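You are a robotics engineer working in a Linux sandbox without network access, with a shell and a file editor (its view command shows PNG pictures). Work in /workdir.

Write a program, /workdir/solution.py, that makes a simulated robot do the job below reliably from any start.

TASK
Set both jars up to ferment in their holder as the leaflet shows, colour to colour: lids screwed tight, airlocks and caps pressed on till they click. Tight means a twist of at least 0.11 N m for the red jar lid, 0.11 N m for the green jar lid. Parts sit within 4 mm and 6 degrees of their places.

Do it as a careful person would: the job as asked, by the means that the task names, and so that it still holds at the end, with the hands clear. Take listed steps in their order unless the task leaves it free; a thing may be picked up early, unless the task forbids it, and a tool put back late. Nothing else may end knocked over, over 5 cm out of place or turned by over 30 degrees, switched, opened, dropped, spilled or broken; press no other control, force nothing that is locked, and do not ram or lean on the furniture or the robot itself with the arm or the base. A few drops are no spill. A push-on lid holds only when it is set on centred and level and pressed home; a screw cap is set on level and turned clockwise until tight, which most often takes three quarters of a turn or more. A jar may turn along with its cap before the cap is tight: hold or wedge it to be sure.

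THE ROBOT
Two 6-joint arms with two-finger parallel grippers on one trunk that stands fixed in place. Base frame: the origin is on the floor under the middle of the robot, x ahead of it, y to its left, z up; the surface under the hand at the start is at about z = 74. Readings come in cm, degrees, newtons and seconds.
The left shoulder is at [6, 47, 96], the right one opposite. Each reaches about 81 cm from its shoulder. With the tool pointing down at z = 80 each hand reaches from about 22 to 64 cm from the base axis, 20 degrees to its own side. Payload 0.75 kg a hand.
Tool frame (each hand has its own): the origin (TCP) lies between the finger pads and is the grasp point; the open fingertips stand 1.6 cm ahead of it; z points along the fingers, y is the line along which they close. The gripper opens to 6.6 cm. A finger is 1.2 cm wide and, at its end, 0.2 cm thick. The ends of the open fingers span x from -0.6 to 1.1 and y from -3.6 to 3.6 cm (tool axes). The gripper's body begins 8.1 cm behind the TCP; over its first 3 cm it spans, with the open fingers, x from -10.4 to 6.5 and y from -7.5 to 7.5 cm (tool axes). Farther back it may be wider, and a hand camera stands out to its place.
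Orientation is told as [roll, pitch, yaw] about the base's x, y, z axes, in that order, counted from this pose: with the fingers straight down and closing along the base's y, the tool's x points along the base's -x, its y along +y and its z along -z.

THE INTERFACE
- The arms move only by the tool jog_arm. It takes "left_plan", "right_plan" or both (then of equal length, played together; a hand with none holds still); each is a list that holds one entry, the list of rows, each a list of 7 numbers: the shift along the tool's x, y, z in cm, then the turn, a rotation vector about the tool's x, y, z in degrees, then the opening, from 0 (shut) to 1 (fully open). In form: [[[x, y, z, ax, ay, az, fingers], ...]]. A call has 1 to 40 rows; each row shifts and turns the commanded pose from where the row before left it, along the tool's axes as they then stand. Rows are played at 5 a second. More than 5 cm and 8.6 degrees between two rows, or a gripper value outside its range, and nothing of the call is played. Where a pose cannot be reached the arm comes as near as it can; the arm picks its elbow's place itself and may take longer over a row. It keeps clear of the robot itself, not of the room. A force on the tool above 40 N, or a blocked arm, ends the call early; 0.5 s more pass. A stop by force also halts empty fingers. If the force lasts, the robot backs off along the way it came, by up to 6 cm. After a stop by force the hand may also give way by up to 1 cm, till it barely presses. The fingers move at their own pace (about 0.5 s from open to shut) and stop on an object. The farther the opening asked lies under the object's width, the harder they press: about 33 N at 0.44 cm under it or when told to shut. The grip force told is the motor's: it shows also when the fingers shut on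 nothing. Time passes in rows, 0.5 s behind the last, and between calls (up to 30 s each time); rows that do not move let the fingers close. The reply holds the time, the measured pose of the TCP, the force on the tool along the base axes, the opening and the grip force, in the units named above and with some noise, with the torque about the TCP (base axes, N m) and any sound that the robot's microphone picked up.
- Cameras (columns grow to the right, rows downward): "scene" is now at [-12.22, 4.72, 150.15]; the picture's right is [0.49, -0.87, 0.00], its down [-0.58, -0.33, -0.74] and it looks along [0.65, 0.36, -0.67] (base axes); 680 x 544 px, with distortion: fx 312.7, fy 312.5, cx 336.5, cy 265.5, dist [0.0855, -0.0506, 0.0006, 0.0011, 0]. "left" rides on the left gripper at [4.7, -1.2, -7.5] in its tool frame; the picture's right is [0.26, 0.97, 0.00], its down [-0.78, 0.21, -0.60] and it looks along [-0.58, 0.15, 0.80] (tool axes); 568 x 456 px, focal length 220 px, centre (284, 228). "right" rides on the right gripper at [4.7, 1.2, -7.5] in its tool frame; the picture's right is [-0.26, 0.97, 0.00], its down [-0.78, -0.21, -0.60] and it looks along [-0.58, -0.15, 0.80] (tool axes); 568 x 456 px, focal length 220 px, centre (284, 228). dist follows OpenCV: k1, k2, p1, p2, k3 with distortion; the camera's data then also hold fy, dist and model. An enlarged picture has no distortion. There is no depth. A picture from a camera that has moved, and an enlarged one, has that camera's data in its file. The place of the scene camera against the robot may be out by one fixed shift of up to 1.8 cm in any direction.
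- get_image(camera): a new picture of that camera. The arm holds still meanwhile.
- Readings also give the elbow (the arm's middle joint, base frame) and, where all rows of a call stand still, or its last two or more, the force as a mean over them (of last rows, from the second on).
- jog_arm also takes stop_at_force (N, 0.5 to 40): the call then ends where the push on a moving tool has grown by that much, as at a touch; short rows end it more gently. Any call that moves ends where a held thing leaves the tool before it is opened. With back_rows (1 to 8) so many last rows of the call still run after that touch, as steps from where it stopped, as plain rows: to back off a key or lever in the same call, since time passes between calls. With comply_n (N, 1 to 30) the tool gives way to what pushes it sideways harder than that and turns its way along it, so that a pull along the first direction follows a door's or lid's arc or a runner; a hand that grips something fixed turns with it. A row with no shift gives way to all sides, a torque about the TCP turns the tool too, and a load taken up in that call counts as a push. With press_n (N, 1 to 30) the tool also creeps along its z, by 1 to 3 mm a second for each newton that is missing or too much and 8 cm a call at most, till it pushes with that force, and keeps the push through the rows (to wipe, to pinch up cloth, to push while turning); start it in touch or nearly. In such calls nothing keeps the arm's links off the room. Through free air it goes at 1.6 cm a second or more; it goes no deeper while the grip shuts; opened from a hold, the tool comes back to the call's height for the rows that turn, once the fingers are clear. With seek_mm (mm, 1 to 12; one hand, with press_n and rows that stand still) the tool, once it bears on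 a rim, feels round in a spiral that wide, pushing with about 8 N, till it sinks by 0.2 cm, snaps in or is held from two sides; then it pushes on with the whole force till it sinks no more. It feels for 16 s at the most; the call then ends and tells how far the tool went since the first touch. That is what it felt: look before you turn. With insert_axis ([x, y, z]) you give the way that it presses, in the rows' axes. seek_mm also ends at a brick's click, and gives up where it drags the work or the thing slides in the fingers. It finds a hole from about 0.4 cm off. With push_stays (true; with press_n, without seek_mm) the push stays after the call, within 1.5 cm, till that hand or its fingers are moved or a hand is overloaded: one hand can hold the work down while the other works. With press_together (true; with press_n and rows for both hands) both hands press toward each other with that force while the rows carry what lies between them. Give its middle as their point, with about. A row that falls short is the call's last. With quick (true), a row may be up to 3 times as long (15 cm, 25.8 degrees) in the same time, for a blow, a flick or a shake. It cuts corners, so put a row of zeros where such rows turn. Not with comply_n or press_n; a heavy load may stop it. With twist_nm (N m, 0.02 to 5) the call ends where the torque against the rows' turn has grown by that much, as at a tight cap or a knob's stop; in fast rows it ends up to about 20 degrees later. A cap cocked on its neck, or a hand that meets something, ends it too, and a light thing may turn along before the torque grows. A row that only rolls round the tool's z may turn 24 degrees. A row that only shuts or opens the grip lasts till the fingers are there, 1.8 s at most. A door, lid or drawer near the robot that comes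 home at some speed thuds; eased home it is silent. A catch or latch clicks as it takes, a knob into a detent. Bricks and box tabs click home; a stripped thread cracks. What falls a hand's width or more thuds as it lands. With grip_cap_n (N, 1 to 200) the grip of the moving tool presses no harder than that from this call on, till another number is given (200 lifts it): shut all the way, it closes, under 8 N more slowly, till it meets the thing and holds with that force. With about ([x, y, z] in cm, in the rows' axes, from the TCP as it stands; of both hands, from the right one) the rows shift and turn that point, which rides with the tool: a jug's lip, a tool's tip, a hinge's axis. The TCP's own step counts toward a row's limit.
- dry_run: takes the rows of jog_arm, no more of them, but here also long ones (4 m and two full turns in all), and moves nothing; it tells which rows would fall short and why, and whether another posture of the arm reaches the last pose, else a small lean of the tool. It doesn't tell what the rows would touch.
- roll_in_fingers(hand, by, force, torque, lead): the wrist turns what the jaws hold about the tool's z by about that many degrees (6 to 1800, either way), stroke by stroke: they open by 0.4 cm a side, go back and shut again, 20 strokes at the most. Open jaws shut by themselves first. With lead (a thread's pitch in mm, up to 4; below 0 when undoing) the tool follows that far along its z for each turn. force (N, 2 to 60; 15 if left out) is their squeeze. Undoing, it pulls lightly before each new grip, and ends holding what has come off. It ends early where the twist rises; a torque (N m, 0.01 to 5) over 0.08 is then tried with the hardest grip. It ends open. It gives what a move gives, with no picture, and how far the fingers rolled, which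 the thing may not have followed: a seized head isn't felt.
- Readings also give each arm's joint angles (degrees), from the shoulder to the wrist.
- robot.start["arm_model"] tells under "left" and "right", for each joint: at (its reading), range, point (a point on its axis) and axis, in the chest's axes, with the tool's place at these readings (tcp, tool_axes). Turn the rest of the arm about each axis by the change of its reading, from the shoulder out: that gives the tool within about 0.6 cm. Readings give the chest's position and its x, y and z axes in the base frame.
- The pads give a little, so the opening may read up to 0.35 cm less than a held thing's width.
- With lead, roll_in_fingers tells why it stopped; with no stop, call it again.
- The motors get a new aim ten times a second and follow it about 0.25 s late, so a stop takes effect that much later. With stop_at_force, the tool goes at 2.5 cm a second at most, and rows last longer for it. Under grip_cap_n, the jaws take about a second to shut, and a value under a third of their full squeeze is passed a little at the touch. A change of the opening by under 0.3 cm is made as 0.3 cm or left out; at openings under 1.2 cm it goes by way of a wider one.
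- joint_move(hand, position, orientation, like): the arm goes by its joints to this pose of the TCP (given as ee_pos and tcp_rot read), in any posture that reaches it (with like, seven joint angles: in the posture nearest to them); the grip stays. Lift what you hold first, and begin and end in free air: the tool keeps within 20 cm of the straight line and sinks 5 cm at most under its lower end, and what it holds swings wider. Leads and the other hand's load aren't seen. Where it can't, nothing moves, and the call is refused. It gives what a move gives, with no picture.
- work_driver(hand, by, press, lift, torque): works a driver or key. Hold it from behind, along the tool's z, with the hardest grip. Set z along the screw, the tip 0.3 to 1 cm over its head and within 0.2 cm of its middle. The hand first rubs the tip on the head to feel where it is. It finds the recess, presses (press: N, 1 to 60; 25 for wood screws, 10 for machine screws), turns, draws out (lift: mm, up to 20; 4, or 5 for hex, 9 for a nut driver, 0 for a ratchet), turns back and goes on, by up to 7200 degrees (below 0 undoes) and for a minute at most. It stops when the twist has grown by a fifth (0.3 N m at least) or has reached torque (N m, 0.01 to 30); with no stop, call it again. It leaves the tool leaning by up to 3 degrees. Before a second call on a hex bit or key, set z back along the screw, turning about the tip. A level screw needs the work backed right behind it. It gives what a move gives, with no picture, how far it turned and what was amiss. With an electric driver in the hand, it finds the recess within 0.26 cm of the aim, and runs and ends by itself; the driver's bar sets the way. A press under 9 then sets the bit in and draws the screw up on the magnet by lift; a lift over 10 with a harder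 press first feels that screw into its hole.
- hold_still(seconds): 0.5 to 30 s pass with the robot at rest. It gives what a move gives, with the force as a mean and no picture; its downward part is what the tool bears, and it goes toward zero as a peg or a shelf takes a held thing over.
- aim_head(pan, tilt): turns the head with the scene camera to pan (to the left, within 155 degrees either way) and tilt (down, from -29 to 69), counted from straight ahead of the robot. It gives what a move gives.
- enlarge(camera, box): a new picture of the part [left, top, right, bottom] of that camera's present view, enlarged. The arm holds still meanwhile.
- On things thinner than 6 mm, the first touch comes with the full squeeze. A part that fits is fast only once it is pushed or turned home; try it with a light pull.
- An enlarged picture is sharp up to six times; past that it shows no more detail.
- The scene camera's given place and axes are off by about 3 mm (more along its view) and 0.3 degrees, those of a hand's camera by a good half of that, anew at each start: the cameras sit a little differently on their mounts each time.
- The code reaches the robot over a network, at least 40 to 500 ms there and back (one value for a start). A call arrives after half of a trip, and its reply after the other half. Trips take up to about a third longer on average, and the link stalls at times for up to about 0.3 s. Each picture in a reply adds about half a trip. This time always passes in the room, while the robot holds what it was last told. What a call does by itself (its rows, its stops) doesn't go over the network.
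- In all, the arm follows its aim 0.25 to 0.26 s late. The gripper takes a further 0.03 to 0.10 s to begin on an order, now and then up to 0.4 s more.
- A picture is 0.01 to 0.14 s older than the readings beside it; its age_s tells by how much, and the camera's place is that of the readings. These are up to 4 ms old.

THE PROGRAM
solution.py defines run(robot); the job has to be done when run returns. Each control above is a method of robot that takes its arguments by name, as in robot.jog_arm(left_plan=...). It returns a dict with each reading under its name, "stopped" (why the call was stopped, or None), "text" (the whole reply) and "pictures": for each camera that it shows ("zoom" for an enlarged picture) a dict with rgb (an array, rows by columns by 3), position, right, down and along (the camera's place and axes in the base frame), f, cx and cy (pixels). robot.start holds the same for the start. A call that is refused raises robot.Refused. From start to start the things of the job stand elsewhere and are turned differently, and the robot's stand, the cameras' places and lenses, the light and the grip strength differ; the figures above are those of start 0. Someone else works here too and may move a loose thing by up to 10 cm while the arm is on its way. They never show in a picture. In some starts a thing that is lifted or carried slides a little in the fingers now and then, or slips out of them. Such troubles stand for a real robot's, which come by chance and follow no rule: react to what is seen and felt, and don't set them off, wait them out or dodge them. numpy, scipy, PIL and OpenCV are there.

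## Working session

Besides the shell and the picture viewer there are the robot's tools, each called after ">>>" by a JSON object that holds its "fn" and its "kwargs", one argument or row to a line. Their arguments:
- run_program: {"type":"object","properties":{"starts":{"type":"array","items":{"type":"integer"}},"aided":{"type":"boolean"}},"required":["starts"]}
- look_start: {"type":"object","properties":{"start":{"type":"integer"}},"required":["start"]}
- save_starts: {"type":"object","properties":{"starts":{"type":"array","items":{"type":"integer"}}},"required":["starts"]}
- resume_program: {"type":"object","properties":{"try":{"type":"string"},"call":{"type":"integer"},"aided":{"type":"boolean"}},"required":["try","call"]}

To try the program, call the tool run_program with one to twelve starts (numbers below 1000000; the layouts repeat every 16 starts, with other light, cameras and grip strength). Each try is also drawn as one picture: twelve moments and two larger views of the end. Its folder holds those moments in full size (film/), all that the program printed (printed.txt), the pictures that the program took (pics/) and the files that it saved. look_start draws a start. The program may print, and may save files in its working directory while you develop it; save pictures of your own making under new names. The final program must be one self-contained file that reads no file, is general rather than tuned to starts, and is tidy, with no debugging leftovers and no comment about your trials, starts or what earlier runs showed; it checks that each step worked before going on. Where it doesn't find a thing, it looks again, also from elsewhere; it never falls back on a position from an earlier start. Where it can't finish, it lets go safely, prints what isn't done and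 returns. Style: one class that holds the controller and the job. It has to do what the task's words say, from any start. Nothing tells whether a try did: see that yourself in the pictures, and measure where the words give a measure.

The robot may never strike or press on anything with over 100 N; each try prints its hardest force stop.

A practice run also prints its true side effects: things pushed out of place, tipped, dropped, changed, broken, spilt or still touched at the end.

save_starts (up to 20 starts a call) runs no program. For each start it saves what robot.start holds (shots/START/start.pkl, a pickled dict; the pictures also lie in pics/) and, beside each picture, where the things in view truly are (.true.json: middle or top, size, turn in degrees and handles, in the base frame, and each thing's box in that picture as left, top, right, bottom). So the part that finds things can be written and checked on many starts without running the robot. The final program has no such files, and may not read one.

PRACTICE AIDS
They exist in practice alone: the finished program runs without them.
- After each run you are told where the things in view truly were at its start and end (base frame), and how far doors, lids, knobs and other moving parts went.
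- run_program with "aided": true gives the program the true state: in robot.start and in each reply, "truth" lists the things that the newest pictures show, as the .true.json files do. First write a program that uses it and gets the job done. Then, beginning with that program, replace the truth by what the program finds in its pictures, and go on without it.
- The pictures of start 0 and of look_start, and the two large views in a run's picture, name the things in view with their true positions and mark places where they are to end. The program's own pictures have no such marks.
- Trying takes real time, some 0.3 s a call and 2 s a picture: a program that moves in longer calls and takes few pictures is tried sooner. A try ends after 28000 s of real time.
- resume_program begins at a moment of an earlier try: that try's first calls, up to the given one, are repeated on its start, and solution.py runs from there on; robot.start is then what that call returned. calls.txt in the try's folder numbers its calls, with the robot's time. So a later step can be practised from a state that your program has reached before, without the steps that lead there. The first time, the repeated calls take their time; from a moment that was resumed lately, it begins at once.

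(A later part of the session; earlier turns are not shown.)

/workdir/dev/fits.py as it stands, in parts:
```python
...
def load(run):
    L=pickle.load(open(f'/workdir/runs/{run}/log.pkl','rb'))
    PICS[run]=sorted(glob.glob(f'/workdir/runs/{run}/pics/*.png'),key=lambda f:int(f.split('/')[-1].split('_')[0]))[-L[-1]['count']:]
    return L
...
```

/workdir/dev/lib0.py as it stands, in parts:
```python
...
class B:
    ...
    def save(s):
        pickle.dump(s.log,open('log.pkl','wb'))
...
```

>>> {"fn": "run_program", "kwargs": {
  "starts": [159,160,161,162,163,164,165,166,167,168,169,170],
  "aided": false
}}

```text
start 159: the program ran to its end; ended at 1169 s after 674 calls; force stops 0; side effects: none; picture: runs/064_start159/film.png
truly, at the start (base frame, cm): jar holder middle [51.7, 10.9, 75.5], turned 148.0 degrees; beet jar middle [50.9, 32.0, 79.7], turned -123.0 degrees; glass weight middle [33.3, 45.1, 75.4], turned -51.0 degrees; airlock float middle [38.8, -14.9, 75.6], turned -52.0 degrees; bean jar middle [74.7, 43.2, 79.7], turned 153.0 degrees; glass weight middle [58.6, 41.0, 75.4], turned -120.0 degrees; airlock float middle [38.8, -9.1, 75.6], turned -129.0 degrees; red jar lid middle [37.3, 31.9, 75.4], turned 11.0 degrees; red airlock middle [62.5, 29.7, 75.6], turned 92.0 degrees; red airlock cap middle [34.2, 10.3, 74.6], turned 154.0 degrees; green jar lid middle [41.1, 47.3, 75.4], turned 7.0 degrees; green airlock middle [48.1, -7.1, 75.6], turned -62.0 degrees; green airlock cap middle [46.6, -16.9, 74.6], turned 90.0 degrees; drying block middle [58.0, -7.5, 75.0], turned -90.0 degrees
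truly, at the end (base frame, cm): jar holder middle [51.6, 11.0, 75.5], turned 148.0 degrees; beet jar middle [56.2, 8.0, 80.5], turned 151.0 degrees; glass weight middle [47.1, 13.9, 84.4], turned -114.0 degrees; airlock float middle [46.9, 14.0, 90.8], turned -29.0 degrees; bean jar middle [46.9, 13.9, 80.5], turned 4.0 degrees; glass weight middle [56.2, 7.9, 84.4], turned 129.0 degrees; airlock float middle [56.2, 8.0, 90.8], turned -121.0 degrees; red jar lid middle [56.2, 8.0, 86.5], turned 168.0 degrees; red airlock middle [56.2, 8.0, 89.8], turned 85.0 degrees; red airlock cap middle [56.2, 8.0, 93.1], turned 113.0 degrees; green jar lid middle [46.9, 13.9, 86.5], turned 105.0 degrees; green airlock middle [46.9, 13.9, 89.8], turned 110.0 degrees; green airlock cap middle [46.9, 13.9, 93.1], turned 122.0 degrees; hub nut middle [36.5, 58.0, 74.8], turned 0.0 degrees; lock peg middle [36.5, 66.0, 76.1], turned -90.0 degrees; square slider middle [46.0, 56.5, 75.5], turned -96.0 degrees
Both jars are set up.

start 160: the program ran to its end; ended at 1285 s after 717 calls; force stops 0; side effects: none; picture: runs/064_start160/film.png
truly, at the start (base frame, cm): jar holder middle [44.5, 27.3, 75.5], turned -4.0 degrees; beet jar middle [51.8, 39.1, 79.7], turned -13.0 degrees; glass weight middle [32.9, 43.2, 75.4], turned 143.0 degrees; airlock float middle [38.7, 13.2, 75.6], turned 77.0 degrees; bean jar middle [56.4, 54.3, 79.7], turned 40.0 degrees; glass weight middle [40.5, 46.8, 75.4], turned 112.0 degrees; airlock float middle [49.3, 4.3, 75.6], turned -167.0 degrees; red jar lid middle [51.3, 11.2, 75.4], turned -27.0 degrees; red airlock middle [42.4, -5.7, 75.6], turned -78.0 degrees; red airlock cap middle [28.0, 31.7, 74.6],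 turned 139.0 degrees; green jar lid middle [46.5, 55.3, 75.4], turned 165.0 degrees; green airlock middle [26.2, 18.7, 75.6], turned 67.0 degrees; green airlock cap middle [30.4, 5.5, 74.6], turned 119.0 degrees; drying block middle [40.1, 2.3, 75.0], turned -71.0 degrees; square slider middle [41.0, 66.5, 75.5], turned -96.0 degrees; hub nut middle [31.5, 68.0, 74.8], turned 0.0 degrees
truly, at the end (base frame, cm): jar holder middle [44.3, 27.4, 75.5], turned -4.0 degrees; beet jar middle [38.7, 27.7, 80.5], turned -177.0 degrees; glass weight middle [38.7, 27.6, 84.4], turned 7.0 degrees; airlock float middle [38.5, 27.8, 90.8], turned 50.0 degrees; bean jar middle [49.7, 27.1, 80.5], turned -105.0 degrees; glass weight middle [49.7, 27.1, 84.4], turned -86.0 degrees; red jar lid middle [38.7, 27.7, 86.5], turned -45.0 degrees; red airlock middle [38.7, 27.7, 89.8], turned -166.0 degrees; red airlock cap middle [38.7, 27.7, 93.1], turned -147.0 degrees; green jar lid middle [49.7, 27.1, 86.5], turned 149.0 degrees; green airlock middle [49.7, 27.1, 89.8], turned 130.0 degrees; green airlock cap middle [49.7, 27.1, 93.1], turned -136.0 degrees; hub nut middle [31.5, 68.0, 74.8], turned 0.0 degrees; square slider middle [41.0, 66.5, 75.5], turned -96.0 degrees; lock peg middle [31.5, 76.0, 76.1], turned -90.0 degrees; square slider middle [41.0, 74.5, 75.5], turned -86.0 degrees
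Trouble: the weight is not between the fingers
Both jars are set up.

start 161: the program ran to its end; ended at 1374 s after 829 calls; force stops 0; side effects: none; picture: runs/064_start161/film.png
truly, at the start (base frame, cm): jar holder middle [55.6, 6.2, 75.5], turned 3.0 degrees; beet jar middle [60.5, 46.4, 79.7], turned -37.0 degrees; glass weight middle [64.1, 33.9, 75.4], turned 110.0 degrees; airlock float middle [53.7, 15.5, 75.6], turned 106.0 degrees; bean jar middle [43.4, 38.8, 79.7], turned 8.0 degrees; glass weight middle [45.1, 16.3, 75.4], turned 154.0 degrees; airlock float middle [40.1, -16.4, 75.6], turned -61.0 degrees; red jar lid middle [45.2, 27.7, 75.4], turned 169.0 degrees; red airlock middle [34.2, 14.7, 75.6], turned 159.0 degrees; red airlock cap middle [56.0, -16.4, 74.6], turned -140.0 degrees; green jar lid middle [62.1, 22.2, 75.4], turned -3.0 degrees; green airlock middle [56.8, -4.6, 75.6], turned -96.0 degrees; green airlock cap middle [47.5, -6.9, 74.6], turned -36.0 degrees; drying block middle [63.0, -7.5, 75.0], turned -90.0 degrees
truly, at the end (base frame, cm): jar holder middle [55.5, 6.4, 75.5], turned 3.0 degrees; beet jar middle [49.9, 6.2, 80.5], turned -175.0 degrees; glass weight middle [60.8, 6.5, 84.4], turned 67.0 degrees; airlock float middle [61.0, 6.5, 90.8], turned 162.0 degrees; bean jar middle [60.9, 6.7, 80.5], turned 22.0 degrees; glass weight middle [49.8, 6.2, 84.4], turned 83.0 degrees; airlock float middle [50.0, 6.1, 90.8], turned -53.0 degrees; red jar lid middle [49.9, 6.2, 86.5], turned -86.0 degrees; red airlock middle [49.9, 6.2, 89.8], turned 118.0 degrees; red airlock cap middle [49.9, 6.2, 93.1], turned -73.0 degrees; green jar lid middle [60.9, 6.7, 86.5], turned 132.0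 degrees; green airlock middle [60.9, 6.7, 89.8], turned 135.0 degrees; green airlock cap middle [60.9, 6.7, 93.1], turned -34.0 degrees; hub nut middle [41.5, 58.0, 74.8], turned 0.0 degrees; lock peg middle [41.5, 66.0, 76.1], turned -90.0 degrees; square slider middle [51.0, 56.5, 75.5], turned -96.0 degrees
Both jars are set up.

start 162: the program ran to its end; ended at 1393 s after 763 calls; force stops 0; side effects: none; picture: runs/064_start162/film.png
truly, at the start (base frame, cm): jar holder middle [50.3, 7.4, 75.5], turned -110.0 degrees; beet jar middle [35.9, 1.2, 79.7], turned -162.0 degrees; glass weight middle [37.5, 36.4, 75.4], turned 26.0 degrees; airlock float middle [38.2, 18.2, 75.6], turned 65.0 degrees; bean jar middle [33.6, 25.7, 79.7], turned 151.0 degrees; glass weight middle [57.6, 27.4, 75.4], turned 23.0 degrees; airlock float middle [28.5, -20.8, 75.6], turned -147.0 degrees; red jar lid middle [45.9, 28.5, 75.4], turned 69.0 degrees; red airlock middle [60.9, -19.1, 75.6], turned -115.0 degrees; red airlock cap middle [39.0, -9.0, 74.6], turned -103.0 degrees; green jar lid middle [28.8, 16.0, 75.4], turned 165.0 degrees; green airlock middle [46.5, -11.9, 75.6], turned 79.0 degrees; green airlock cap middle [26.7, 3.7, 74.6], turned 54.0 degrees; square slider middle [41.0, 46.5, 75.5], turned -96.0 degrees; hub nut middle [31.5, 48.0, 74.8], turned 0.0 degrees; drying block middle [53.0, -17.5, 75.0], turned -90.0 degrees
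truly, at the end (base frame, cm): jar holder middle [50.1, 7.4, 75.5], turned -112.0 degrees; beet jar middle [52.1, 12.5, 80.5], turned 137.0 degrees; glass weight middle [52.0, 12.5, 84.4], turned -175.0 degrees; airlock float middle [48.2, 2.3, 90.8], turned 131.0 degrees; bean jar middle [48.1, 2.2, 80.5], turned 82.0 degrees; glass weight middle [48.2, 2.2, 84.4], turned -93.0 degrees; red jar lid middle [52.1, 12.5, 86.5], turned -163.0 degrees; red airlock middle [52.1, 12.5, 89.8], turned 125.0 degrees; red airlock cap middle [52.1, 12.5, 93.1], turned -80.0 degrees; green jar lid middle [48.1, 2.2, 86.5], turned -55.0 degrees; green airlock middle [48.1, 2.2, 89.8], turned 179.0 degrees; green airlock cap middle [48.1, 2.2, 93.1], turned 128.0 degrees; lock peg middle [31.5, 56.0, 76.1], turned -90.0 degrees; hub nut middle [31.5, 48.0, 74.8], turned 0.0 degrees; square slider middle [41.0, 54.5, 75.5], turned -86.0 degrees; square slider middle [41.0, 46.5, 75.5], turned -96.0 degrees
Trouble: the float is not in its place
Trouble: the float is not where it seemed to be
Both jars are set up.

start 163: the program ran to its end; ended at 1380 s after 697 calls; force stops 0; side effects: none; picture: runs/064_start163/film.png
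truly, at the start (base frame, cm): jar holder middle [46.3, 7.7, 75.5], turned 155.0 degrees; beet jar middle [53.0, 26.8, 79.7], turned 33.0 degrees; glass weight middle [24.3, 24.0, 75.4], turned -150.0 degrees; airlock float middle [33.8, -14.7, 75.6], turned -175.0 degrees; bean jar middle [69.8, 39.4, 79.7], turned -128.0 degrees; glass weight middle [43.2, 24.0, 75.4], turned 113.0 degrees; airlock float middle [46.5, -12.7, 75.6], turned 167.0 degrees; red jar lid middle [33.9, 23.3, 75.4], turned 134.0 degrees; red airlock middle [44.0, -18.5, 75.6], turned 166.0 degrees; red airlock cap middle [27.7, 0.4, 74.6], turned -36.0 degrees; green jar lid middle [35.5, 38.9, 75.4], turned 33.0 degrees; green airlock middle [33.1, -20.8, 75.6], turned 142.0 degrees; green airlock cap middle [38.7, -6.0, 74.6], turned 46.0 degrees; drying block middle [53.0, -12.5, 75.0], turned -90.0 degrees; leaflet middle [70.5, 2.6, 87.3], turned -89.0 degrees
truly, at the end (base frame, cm): jar holder middle [46.3, 7.8, 75.5], turned 154.0 degrees; beet jar middle [51.3, 5.5, 80.5], turned 150.0 degrees; glass weight middle [41.3, 10.2, 84.4], turned -171.0 degrees; airlock float middle [51.2, 5.5, 90.8], turned -153.0 degrees; bean jar middle [41.2, 10.3, 80.5], turned 72.0 degrees; glass weight middle [51.4, 5.5, 84.4], turned -52.0 degrees; airlock float middle [41.2, 10.1, 90.8], turned 155.0 degrees; red jar lid middle [51.3, 5.5, 86.5], turned -173.0 degrees; red airlock middle [51.3, 5.5, 89.8], turned 87.0 degrees; red airlock cap middle [51.3, 5.5, 93.1], turned 14.0 degrees; green jar lid middle [41.2, 10.3, 86.5], turned 156.0 degrees; green airlock middle [41.2, 10.3, 89.8], turned 116.0 degrees; green airlock cap middle [41.2, 10.3, 93.1], turned 57.0 degrees; lock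 peg middle [31.5, 61.0, 76.1], turned -90.0 degrees; hub nut middle [31.5, 53.0, 74.8], turned 0.0 degrees; square slider middle [41.0, 51.5, 75.5], turned -96.0 degrees
Trouble: the green airlock is not where it was
Both jars are set up.

start 164: the program ran to its end; ended at 1231 s after 704 calls; force stops 0; side effects: none; picture: runs/064_start164/film.png
truly, at the start (base frame, cm): jar holder middle [50.9, 6.3, 75.5], turned -74.0 degrees; beet jar middle [38.2, 6.8, 79.7], turned 83.0 degrees; glass weight middle [29.4, 38.5, 75.4], turned -151.0 degrees; airlock float middle [26.9, 18.7, 75.6], turned 32.0 degrees; bean jar middle [55.4, 36.2, 79.7], turned 138.0 degrees; glass weight middle [37.4, 15.2, 75.4], turned -15.0 degrees; airlock float middle [33.5, -26.0, 75.6], turned 170.0 degrees; red jar lid middle [27.7, 6.1, 75.4], turned -130.0 degrees; red airlock middle [44.0, -3.4, 75.6], turned -85.0 degrees; red airlock cap middle [27.1, -4.4, 74.6], turned -97.0 degrees; green jar lid middle [43.2, 32.2, 75.4], turned -118.0 degrees; green airlock middle [35.6, -12.7, 75.6], turned 27.0 degrees; green airlock cap middle [44.8, -9.6, 74.6], turned 47.0 degrees; drying block middle [53.0, -17.5, 75.0], turned -90.0 degrees; square slider middle [41.0, 46.5, 75.5], turned -96.0 degrees; leaflet middle [73.8, 10.4, 87.3], turned -96.0 degrees
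truly, at the end (base frame, cm): jar holder middle [50.9, 6.2, 75.5], turned -74.0 degrees; beet jar middle [49.3, 11.6, 80.5], turned -7.0 degrees; glass weight middle [49.3, 11.6, 84.4], turned -176.0 degrees; airlock float middle [52.4, 1.0, 90.8], turned 149.0 degrees; bean jar middle [52.3, 1.0, 80.5], turned 32.0 degrees; glass weight middle [52.1, 0.9, 84.4], turned -41.0 degrees; red jar lid middle [49.3, 11.6, 86.5], turned 14.0 degrees; red airlock middle [49.3, 11.6, 89.8], turned 74.0 degrees; red airlock cap middle [49.3, 11.6, 93.1], turned -54.0 degrees; green jar lid middle [52.3, 1.0, 86.5], turned 34.0 degrees; green airlock middle [52.3, 1.0, 89.8], turned 171.0 degrees; green airlock cap middle [52.3, 1.0, 93.1], turned 58.0 degrees; lock peg middle [31.5, 56.0, 76.1], turned -90.0 degrees; hub nut middle [31.5, 48.0, 74.8], turned 0.0 degrees; square slider middle [41.0, 54.5, 75.5], turned -86.0 degrees; square slider middle [41.0, 46.5, 75.5], turned -96.0 degrees
Both jars are set up.

start 165: the program ran to its end; ended at 1199 s after 631 calls; force stops 0; side effects: none; picture: runs/064_start165/film.png
truly, at the start (base frame, cm): jar holder middle [35.3, 17.0, 75.5], turned -7.0 degrees; beet jar middle [53.3, 27.2, 79.7], turned 179.0 degrees; glass weight middle [52.4, 13.9, 75.4], turned 3.0 degrees; airlock float middle [51.8, 8.3, 75.6], turned -146.0 degrees; bean jar middle [53.1, 45.5, 79.7], turned -140.0 degrees; glass weight middle [42.8, 29.2, 75.4], turned 43.0 degrees; airlock float middle [56.6, 2.4, 75.6], turned -66.0 degrees; red jar lid middle [33.6, 30.7, 75.4], turned 143.0 degrees; red airlock middle [40.8, -12.2, 75.6], turned -74.0 degrees; red airlock cap middle [33.3, 0.0, 74.6], turned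 -44.0 degrees; green jar lid middle [33.6, 45.6, 75.4], turned 73.0 degrees; green airlock middle [57.5, -6.5, 75.6], turned -102.0 degrees; green airlock cap middle [34.6, -12.2, 74.6], turned -85.0 degrees; drying block middle [53.0, -7.5, 75.0], turned -90.0 degrees
truly, at the end (base frame, cm): jar holder middle [35.2, 17.2, 75.5], turned -7.0 degrees; beet jar middle [29.7, 17.9, 80.5], turned 5.0 degrees; glass weight middle [40.4, 16.5, 84.4], turned -47.0 degrees; bean jar middle [40.5, 16.5, 80.5], turned 74.0 degrees; glass weight middle [29.7, 17.9, 84.4], turned -68.0 degrees; red jar lid middle [29.7, 17.9, 86.5], turned -98.0 degrees; red airlock middle [29.7, 17.9, 89.8], turned 97.0 degrees; red airlock cap middle [29.7, 17.9, 93.1], turned -22.0 degrees; green jar lid middle [40.5, 16.5, 86.5], turned -164.0 degrees; green airlock middle [40.5, 16.5, 89.8], turned 94.0 degrees; green airlock cap middle [40.5, 16.5, 93.1], turned -62.0 degrees; hub nut middle [31.5, 58.0, 74.8], turned 0.0 degrees; lock peg middle [31.5, 66.0, 76.1], turned -90.0 degrees; square slider middle [41.0, 56.5, 75.5], turned -96.0 degrees; square slider middle [41.0, 64.5, 75.5], turned -86.0 degrees; pop lid middle [32.0, 77.5, 75.5], turned 0.0 degrees
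Both jars are set up.

start 166: the program ran to its end; ended at 1568 s after 811 calls; force stops 0; side effects: none; picture: runs/064_start166/film.png
truly, at the start (base frame, cm): jar holder middle [45.6, 7.6, 75.5], turned 96.0 degrees; beet jar middle [41.9, 29.3, 79.7], turned -156.0 degrees; glass weight middle [29.2, 1.8, 75.4], turned -146.0 degrees; airlock float middle [33.6, 21.6, 75.6], turned -173.0 degrees; bean jar middle [55.9, 40.7, 79.7], turned 161.0 degrees; glass weight middle [41.3, 41.7, 75.4], turned -45.0 degrees; airlock float middle [35.0, -16.2, 75.6], turned -97.0 degrees; red jar lid middle [28.4, 29.6, 75.4], turned -167.0 degrees; red airlock middle [24.9, 19.7, 75.6], turned -63.0 degrees; red airlock cap middle [27.4, -8.8, 74.6], turned -89.0 degrees; green jar lid middle [27.9, 42.9, 75.4], turned 113.0 degrees; green airlock middle [22.9, -20.5, 75.6], turned 67.0 degrees; green airlock cap middle [26.4, 9.3, 74.6], turned -47.0 degrees; drying block middle [48.0, -12.5, 75.0], turned -90.0 degrees; square slider middle [36.0, 51.5, 75.5], turned -96.0 degrees; hub nut middle [26.5, 53.0, 74.8], turned 0.0 degrees
truly, at the end (base frame, cm): jar holder middle [45.6, 7.7, 75.5], turned 96.0 degrees; beet jar middle [46.1, 2.2, 80.5], turned 114.0 degrees; glass weight middle [45.9, 2.2, 84.4], turned 151.0 degrees; airlock float middle [46.0, 2.1, 90.8], turned -123.0 degrees; bean jar middle [44.9, 13.2, 80.5], turned 35.0 degrees; glass weight middle [44.9, 13.1, 84.4], turned -119.0 degrees; red jar lid middle [46.1, 2.2, 86.5], turned -6.0 degrees; red airlock middle [46.1, 2.2, 89.8], turned 178.0 degrees; red airlock cap middle [46.1, 2.2, 93.1], turned -38.0 degrees; green jar lid middle [44.9, 13.2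, 86.5], turned -109.0 degrees; green airlock middle [44.9, 13.2, 89.8], turned 123.0 degrees; green airlock cap middle [44.9, 13.2, 93.1], turned 32.0 degrees; lock peg middle [26.5, 61.0, 76.1], turned -90.0 degrees; hub nut middle [26.5, 53.0, 74.8], turned 0.0 degrees; square slider middle [36.0, 51.5, 75.5], turned -96.0 degrees; square slider middle [36.0, 59.5, 75.5], turned -86.0 degrees
Both jars are set up.

start 167: the program ran to its end; ended at 1239 s after 662 calls; force stops 0; side effects: none; picture: runs/064_start167/film.png
truly, at the start (base frame, cm): jar holder middle [51.6, 16.8, 75.5], turned -169.0 degrees; beet jar middle [49.0, 31.8, 79.7], turned 171.0 degrees; glass weight middle [58.2, 30.9, 75.4], turned -4.0 degrees; airlock float middle [46.0, -5.9, 75.6], turned -87.0 degrees; bean jar middle [57.9, 44.5, 79.7], turned 29.0 degrees; glass weight middle [47.0, 41.6, 75.4], turned -146.0 degrees; airlock float middle [50.2, -12.6, 75.6], turned -169.0 degrees; red jar lid middle [38.7, 51.9, 75.4], turned 55.0 degrees; red airlock middle [37.0, 30.3, 75.6], turned -10.0 degrees; red airlock cap middle [33.8, -12.6, 74.6], turned -8.0 degrees; green jar lid middle [34.3, 38.8, 75.4], turned -39.0 degrees; green airlock middle [64.4, -8.4, 75.6], turned 74.0 degrees; green airlock cap middle [33.4, 10.8, 74.6], turned 14.0 degrees; drying block middle [58.0, -2.5, 75.0], turned -90.0 degrees
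truly, at the end (base frame, cm): jar holder middle [51.5, 17.1, 75.5], turned -169.0 degrees; beet jar middle [56.8, 18.2, 80.5], turned 27.0 degrees; glass weight middle [56.7, 18.2, 84.4], turned -138.0 degrees; airlock float middle [56.8, 18.2, 90.8], turned -64.0 degrees; bean jar middle [46.0, 16.0, 80.5], turned -123.0 degrees; glass weight middle [46.0, 16.1, 84.4], turned 25.0 degrees; red jar lid middle [56.8, 18.2, 86.5], turned 4.0 degrees; red airlock middle [56.8, 18.2, 89.8], turned 133.0 degrees; red airlock cap middle [56.8, 18.2, 93.1], turned 29.0 degrees; green jar lid middle [46.0, 16.0, 86.5], turned -75.0 degrees; green airlock middle [46.0, 16.0, 89.8], turned 159.0 degrees; green airlock cap middle [46.0, 16.0, 93.1], turned -12.0 degrees; hub nut middle [36.5, 63.0, 74.8], turned 0.0 degrees; lock peg middle [36.5, 71.0, 76.1], turned -90.0 degrees; square slider middle [46.0, 61.5, 75.5], turned -96.0 degrees; square slider middle [46.0, 69.5, 75.5], turned -86.0 degrees
Both jars are set up.

start 168: the program ran to its end; ended at 1391 s after 798 calls; force stops 0; side effects: none; picture: runs/064_start168/film.png
truly, at the start (base frame, cm): jar holder middle [52.7, 12.7, 75.5], turned 102.0 degrees; beet jar middle [57.0, 29.9, 79.7], turned 93.0 degrees; glass weight middle [46.6, 35.7, 75.4], turned 86.0 degrees; airlock float middle [55.9, -25.4, 75.6], turned -110.0 degrees; bean jar middle [38.8, 10.7, 79.7], turned -105.0 degrees; glass weight middle [47.9, 43.0, 75.4], turned -51.0 degrees; airlock float middle [37.0, -22.8, 75.6], turned 109.0 degrees; red jar lid middle [39.1, 21.9, 75.4], turned 134.0 degrees; red airlock middle [58.5, -3.3, 75.6], turned -18.0 degrees; red airlock cap middle [44.5, -3.3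, 74.6], turned -63.0 degrees; green jar lid middle [34.7, 34.8, 75.4], turned -51.0 degrees; green airlock middle [40.1, -17.5, 75.6], turned -2.0 degrees; green airlock cap middle [36.7, -4.4, 74.6], turned 10.0 degrees; drying block middle [58.0, -12.5, 75.0], turned -90.0 degrees
truly, at the end (base frame, cm): jar holder middle [52.8, 12.7, 75.5], turned 103.0 degrees; beet jar middle [54.0, 7.2, 80.5], turned 4.0 degrees; glass weight middle [54.0, 7.2, 84.4], turned 6.0 degrees; bean jar middle [51.5, 18.0, 80.5], turned -178.0 degrees; glass weight middle [51.4, 18.0, 84.4], turned -152.0 degrees; airlock float middle [51.4, 18.2, 90.8], turned 126.0 degrees; red jar lid middle [54.0, 7.2, 86.5], turned -76.0 degrees; red airlock middle [54.0, 7.2, 89.8], turned -179.0 degrees; red airlock cap middle [54.0, 7.2, 93.1], turned -51.0 degrees; green jar lid middle [51.5, 18.0, 86.5], turned 85.0 degrees; green airlock middle [51.5, 18.0, 89.8], turned 102.0 degrees; green airlock cap middle [51.5, 18.0, 93.1], turned 37.0 degrees; lock peg middle [36.5, 61.0, 76.1], turned -90.0 degrees; hub nut middle [36.5, 53.0, 74.8], turned 0.0 degrees; square slider middle [46.0, 51.5, 75.5], turned -96.0 degrees; square slider middle [46.0, 59.5, 75.5], turned -86.0 degrees
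Both jars are set up.

start 169: the program ran to its end; ended at 1418 s after 798 calls; force stops 0; side effects: none; picture: runs/064_start169/film.png
truly, at the start (base frame, cm): jar holder middle [58.4, 13.6, 75.5], turned -1.0 degrees; beet jar middle [42.0, 22.9, 79.7], turned 91.0 degrees; glass weight middle [43.4, -3.7, 75.4], turned 10.0 degrees; airlock float middle [55.7, -23.3, 75.6], turned -86.0 degrees; bean jar middle [60.2, 36.1, 79.7], turned 138.0 degrees; glass weight middle [49.9, 32.5, 75.4], turned -154.0 degrees; airlock float middle [39.4, -14.1, 75.6], turned 87.0 degrees; red jar lid middle [56.0, 24.2, 75.4], turned -103.0 degrees; red airlock middle [64.0, -3.1, 75.6], turned -24.0 degrees; red airlock cap middle [49.0, -10.5, 74.6], turned 43.0 degrees; green jar lid middle [39.7, 34.5, 75.4], turned 151.0 degrees; green airlock middle [49.8, -22.7, 75.6], turned 76.0 degrees; green airlock cap middle [40.8, -25.4, 74.6], turned 159.0 degrees; drying block middle [63.0, -17.5, 75.0], turned -90.0 degrees
truly, at the end (base frame, cm): jar holder middle [58.2, 13.7, 75.5], turned -2.0 degrees; beet jar middle [52.6, 13.9, 80.5], turned 23.0 degrees; glass weight middle [63.6, 13.6, 84.4], turned -38.0 degrees; bean jar middle [63.6, 13.6, 80.5], turned 19.0 degrees; glass weight middle [52.5, 13.8, 84.4], turned 123.0 degrees; airlock float middle [63.7, 13.7, 90.8], turned 119.0 degrees; red jar lid middle [52.6, 13.9, 86.5], turned -13.0 degrees; red airlock middle [52.6, 13.9, 89.8], turned 164.0 degrees; red airlock cap middle [52.6, 13.9, 93.1], turned 69.0 degrees; green jar lid middle [63.6, 13.6, 86.5], turned 166.0 degrees; green airlock middle [63.6, 13.6, 89.8], turned 113.0 degrees; green airlock cap middle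 [63.6, 13.6, 93.1], turned 136.0 degrees; lock peg middle [41.5, 56.0, 76.1], turned -90.0 degrees; hub nut middle [41.5, 48.0, 74.8], turned 0.0 degrees; pop lid middle [42.0, 67.5, 75.5], turned 0.0 degrees; square slider middle [51.0, 54.5, 75.5], turned -86.0 degrees
Trouble: the green cap is not where it was
Both jars are set up.

start 170: the program ran to its end; ended at 1513 s after 692 calls; force stops 0; side effects: none; picture: runs/064_start170/film.png
truly, at the start (base frame, cm): jar holder middle [44.1, 8.1, 75.5], turned -98.0 degrees; beet jar middle [37.0, 38.3, 79.7], turned -177.0 degrees; glass weight middle [29.4, 24.4, 75.4], turned 85.0 degrees; airlock float middle [29.9, 2.4, 75.6], turned -82.0 degrees; bean jar middle [59.5, 40.1, 79.7], turned -156.0 degrees; glass weight middle [25.9, 42.7, 75.4], turned -22.0 degrees; airlock float middle [33.7, -13.4, 75.6], turned 140.0 degrees; red jar lid middle [48.3, 26.9, 75.4], turned 146.0 degrees; red airlock middle [54.2, -14.5, 75.6], turned 165.0 degrees; red airlock cap middle [25.4, -14.7, 74.6], turned 122.0 degrees; green jar lid middle [30.0, 14.4, 75.4], turned 90.0 degrees; green airlock middle [47.0, -21.1, 75.6], turned 139.0 degrees; green airlock cap middle [63.4, -16.8, 74.6], turned 94.0 degrees; drying block middle [48.0, -12.5, 75.0], turned -90.0 degrees; leaflet middle [65.9, 10.0, 87.3], turned -90.0 degrees
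truly, at the end (base frame, cm): jar holder middle [43.9, 8.2, 75.5], turned -99.0 degrees; beet jar middle [44.7, 13.6, 80.5], turned -92.0 degrees; glass weight middle [42.9, 2.9, 84.4], turned 148.0 degrees; airlock float middle [43.1, 2.8, 90.8], turned -98.0 degrees; bean jar middle [43.0, 2.8, 80.5], turned -44.0 degrees; glass weight middle [44.6, 13.5, 84.4], turned -170.0 degrees; airlock float middle [44.6, 13.6, 90.8], turned 165.0 degrees; red jar lid middle [44.7, 13.6, 86.5], turned 150.0 degrees; red airlock middle [44.7, 13.6, 89.8], turned -175.0 degrees; red airlock cap middle [44.7, 13.6, 93.1], turned -178.0 degrees; green jar lid middle [43.0, 2.8, 86.5], turned 125.0 degrees; green airlock middle [43.0, 2.8, 89.8], turned 147.0 degrees; green airlock cap middle [43.0, 2.8, 93.1], turned 82.0 degrees; lock peg middle [26.5, 61.0, 76.1], turned -90.0 degrees; hub nut middle [26.5, 53.0, 74.8], turned 0.0 degrees; square slider middle [36.0, 51.5, 75.5], turned -96.0 degrees
Both jars are set up.
```

```bash
cd /workdir; cmp solution.py dev/final_064.py && echo same
ls runs/064_start162 runs/064_start162/film; ls runs/064_start162/pics | wc -l; cat runs/064_start162/printed.txt; tail -5 runs/064_start162/calls.txt; ls runs/064_start162/pics | tail -30
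```

```text
same
runs/064_start162:
calls.txt
film
film.png
pics
printed.txt
solution.py

runs/064_start162/film:
00_0s.png
01_58s.png
02_100s.png
03_167s.png
04_239s.png
05_368s.png
06_519s.png
07_756s.png
08_884s.png
09_1096s.png
10_1184s.png
11_1393s.png
218
Trouble: the float is not in its place
Trouble: the float is not where it seemed to be
Both jars are set up.
759 1383.2 s jog_arm
760 1385.3 s jog_arm
761 1386.5 s hold_still
762 1386.7 s enlarge
763 1392.8 s jog_arm
688_zoom.json
688_zoom.png
690_zoom.json
690_zoom.png
694_zoom.json
694_zoom.png
704_zoom.json
704_zoom.png
714_zoom.json
714_zoom.png
720_zoom.json
720_zoom.png
730_zoom.json
730_zoom.png
738_zoom.json
738_zoom.png
762_zoom.json
762_zoom.png
766_zoom.json
766_zoom.png
776_zoom.json
776_zoom.png
783_zoom.json
783_zoom.png
795_zoom.json
795_zoom.png
802_zoom.json
802_zoom.png
821_zoom.json
821_zoom.png
```

View /workdir/runs/064_start162/film.png

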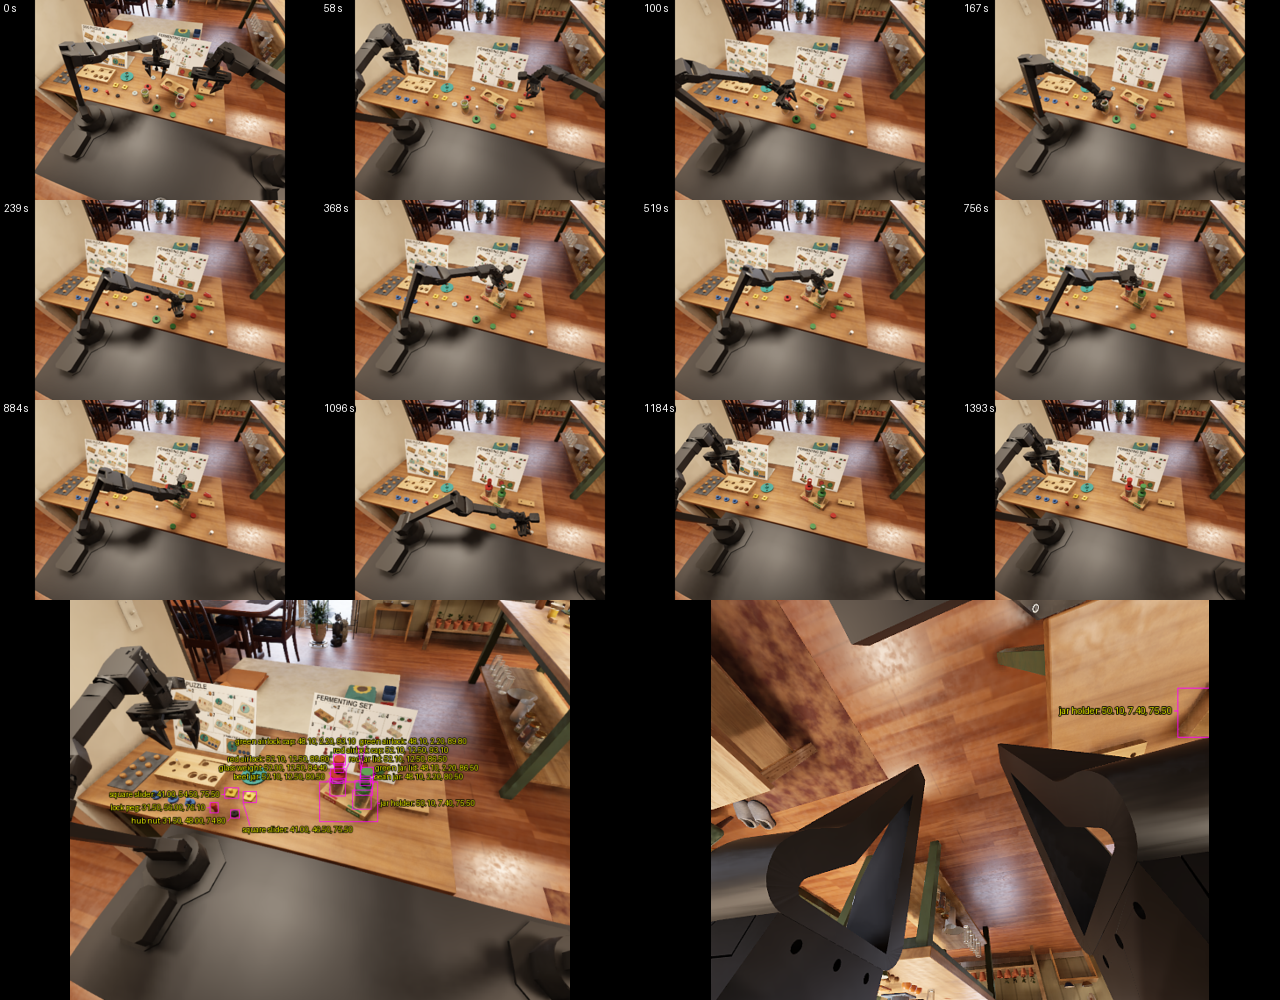

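```bash
cd /workdir; cat runs/064_start162/pics/762_zoom.json; echo; python3 - <<'E'
import glob,os,json
from PIL import Image, ImageDraw
fs=sorted(glob.glob('runs/064_start162/pics/*_zoom.png'),key=lambda f:int(os.path.basename(f).split('_')[0]))
keep=[]
for f in fs:
    j=json.load(open(f[:-4]+'.json'))
    if j['position'][2]<130: keep.append(f)
keep=keep[-40:]
W,H=200,170
S=Image.new('RGB',(8*W,5*H))
for i,f in enumerate(keep):
    im=Image.open(f).convert('RGB'); im.thumbnail((W,H)); ImageDraw.Draw(im).text((2,2),os.path.basename(f)[:3],fill='yellow'); S.paste(im,(i%8*W,i//8*H))
S.save('pics/a.png')
E
```

```text
{"position": [39.39, 8.05, 105.01], "right": [0.5891, 0.8059, -0.0584], "down": [0.3828, -0.2147, 0.8985], "along": [0.7116, -0.5517, -0.4349], "f": 590.7, "cx": 288.0, "cy": 480.1, "age_s": 0.037}
```

View /workdir/pics/a.png

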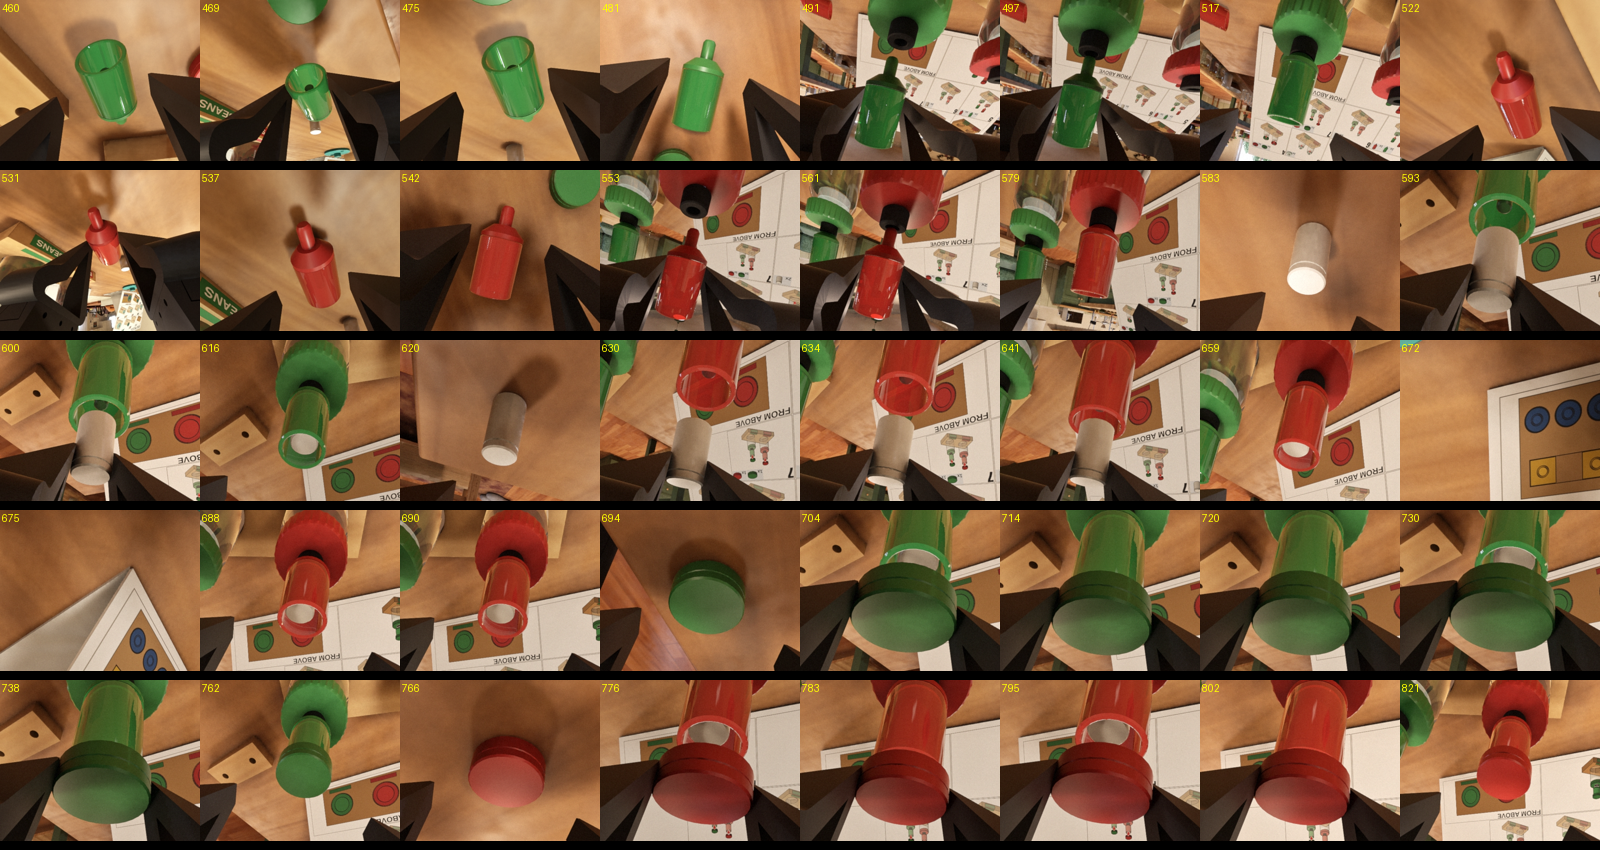

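```bash
cd /workdir; python3 - <<'E'
import glob,os,json
from PIL import Image, ImageDraw
W,H=260,220
S=Image.new('RGB',(6*W,4*H)); n=0
for s in range(159,171):
    fs=sorted(glob.glob(f'runs/064_start{s}/pics/*_zoom.png'),key=lambda f:int(os.path.basename(f).split('_')[0]))
    zs=[json.load(open(f[:-4]+'.json'))['position'][2] for f in fs]
    idx=[i for i in range(1,len(fs)-1) if 96<zs[i]<130 and zs[i-1]<94 and 96<zs[i+1]<130][-2:]
    for i in idx:
        im=Image.open(fs[i]).convert('RGB'); im.thumbnail((W,H)); ImageDraw.Draw(im).text((2,2),f'{s} #'+os.path.basename(fs[i])[:3],fill='yellow'); S.paste(im,(n%6*W,n//6*H)); n+=1
S.save('pics/a.png'); print(n)
E
```

```text
24
```

View /workdir/pics/a.png

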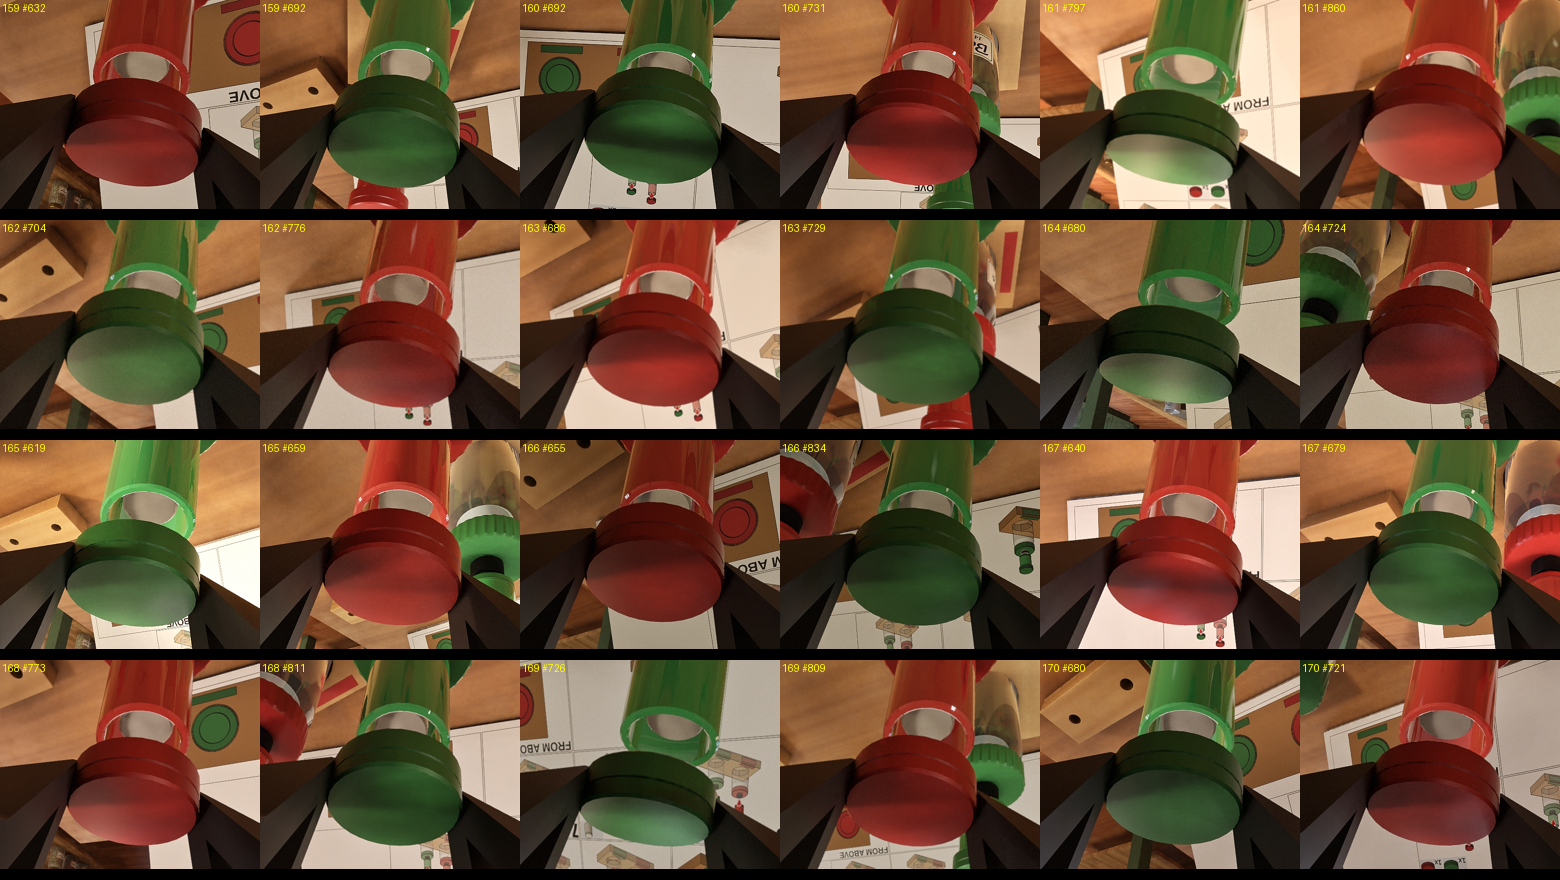

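```bash
cd /workdir; python3 - <<'E'
import glob,os,json
from PIL import Image, ImageDraw
W,H=200,170
S=Image.new('RGB',(8*W,3*H))
for r,s in enumerate((160,163,169)):
    calls=open(f'runs/064_start{s}/calls.txt').read().splitlines()
    heads=[i for i,l in enumerate(calls) if 'aim_head' in l]
    print(s,[calls[i] for i in heads]); print('   ',' | '.join(calls[heads[-1]-14:heads[-1]]))
    fs=sorted(glob.glob(f'runs/064_start{s}/pics/*.png'),key=lambda f:int(os.path.basename(f).split('_')[0]))
    js=[json.load(open(f[:-4]+'.json')) for f in fs]
    k=[i for i,f in enumerate(fs) if f.endswith('_scene.png')][-1]
    before=[i for i in range(k) if js[i]['position'][2]<130][-4:]; after=[i for i in range(k,len(fs)) if js[i]['position'][2]<130][:4]
    for n,i in enumerate(before+after):
        im=Image.open(fs[i]).convert('RGB'); im.thumbnail((W,H)); ImageDraw.Draw(im).text((2,2),f'{s} #'+os.path.basename(fs[i])[:3]+(' before' if n<4 else ' after'),fill='yellow'); S.paste(im,(n*W,r*H))
        print('   ',os.path.basename(fs[i]),js[i]['position'])
S.save('pics/a.png')
E
```

```text
160 ['5 15.3 s aim_head', '209 397.9 s aim_head']
    195 365.2 s jog_arm | 196 367.3 s jog_arm | 197 368.4 s hold_still | 198 368.6 s enlarge | 199 371.0 s jog_arm | 200 379.8 s jog_arm | 201 380.9 s hold_still | 202 381.1 s enlarge | 203 383.5 s jog_arm | 204 385.6 s jog_arm | 205 386.6 s jog_arm | 206 387.7 s jog_arm | 207 389.6 s jog_arm | 208 396.7 s jog_arm
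    199_zoom.png [42.55, 28.59, 96.46]
    209_zoom.png [42.45, 28.52, 94.56]
    232_zoom.png [40.04, 29.63, 97.27]
    237_zoom.png [34.21, 32.45, 86.69]
    255_zoom.png [32.8, 37.63, 98.87]
    258_zoom.png [33.33, 42.99, 98.85]
    263_zoom.png [37.5, 48.23, 86.5]
    274_zoom.png [31.27, 27.23, 96.28]
163 ['5 15.6 s aim_head', '458 955.6 s aim_head']
    444 902.8 s jog_arm | 445 904.2 s jog_arm | 446 905.3 s jog_arm | 447 907.5 s jog_arm | 448 908.8 s jog_arm | 449 911.0 s jog_arm | 450 912.2 s hold_still | 451 912.5 s enlarge | 452 934.6 s jog_arm | 453 935.5 s jog_arm | 454 943.7 s jog_arm | 455 945.0 s hold_still | 456 945.2 s enlarge | 457 954.3 s jog_arm
    473_zoom.png [47.73, 13.46, 93.0]
    480_zoom.png [47.52, 13.79, 91.85]
    501_zoom.png [46.62, 17.74, 94.76]
    507_zoom.png [39.19, -26.28, 89.4]
    519_zoom.png [24.64, -18.75, 99.12]
    522_zoom.png [21.18, -15.82, 98.92]
    525_zoom.png [28.66, -22.22, 98.96]
    529_zoom.png [33.25, -21.97, 89.17]
169 ['5 15.7 s aim_head', '638 1166.9 s aim_head']
    624 1129.2 s enlarge | 625 1131.9 s jog_arm | 626 1133.1 s jog_arm | 627 1134.1 s jog_arm | 628 1136.3 s jog_arm | 629 1137.4 s hold_still | 630 1137.5 s enlarge | 631 1145.1 s jog_arm | 632 1146.1 s jog_arm | 633 1154.8 s jog_arm | 634 1155.7 s jog_arm | 635 1156.8 s hold_still | 636 1156.9 s enlarge | 637 1165.8 s jog_arm
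    673_zoom.png [36.92, -32.96, 87.1]
    680_zoom.png [38.67, -5.38, 84.63]
    686_zoom.png [37.63, -6.83, 87.46]
    692_zoom.png [33.28, 3.0, 82.83]
    705_zoom.png [42.72, -2.58, 99.37]
    708_zoom.png [33.78, -5.6, 97.85]
    711_zoom.png [44.58, -18.79, 97.86]
    717_zoom.png [38.94, 2.47, 82.93]
```

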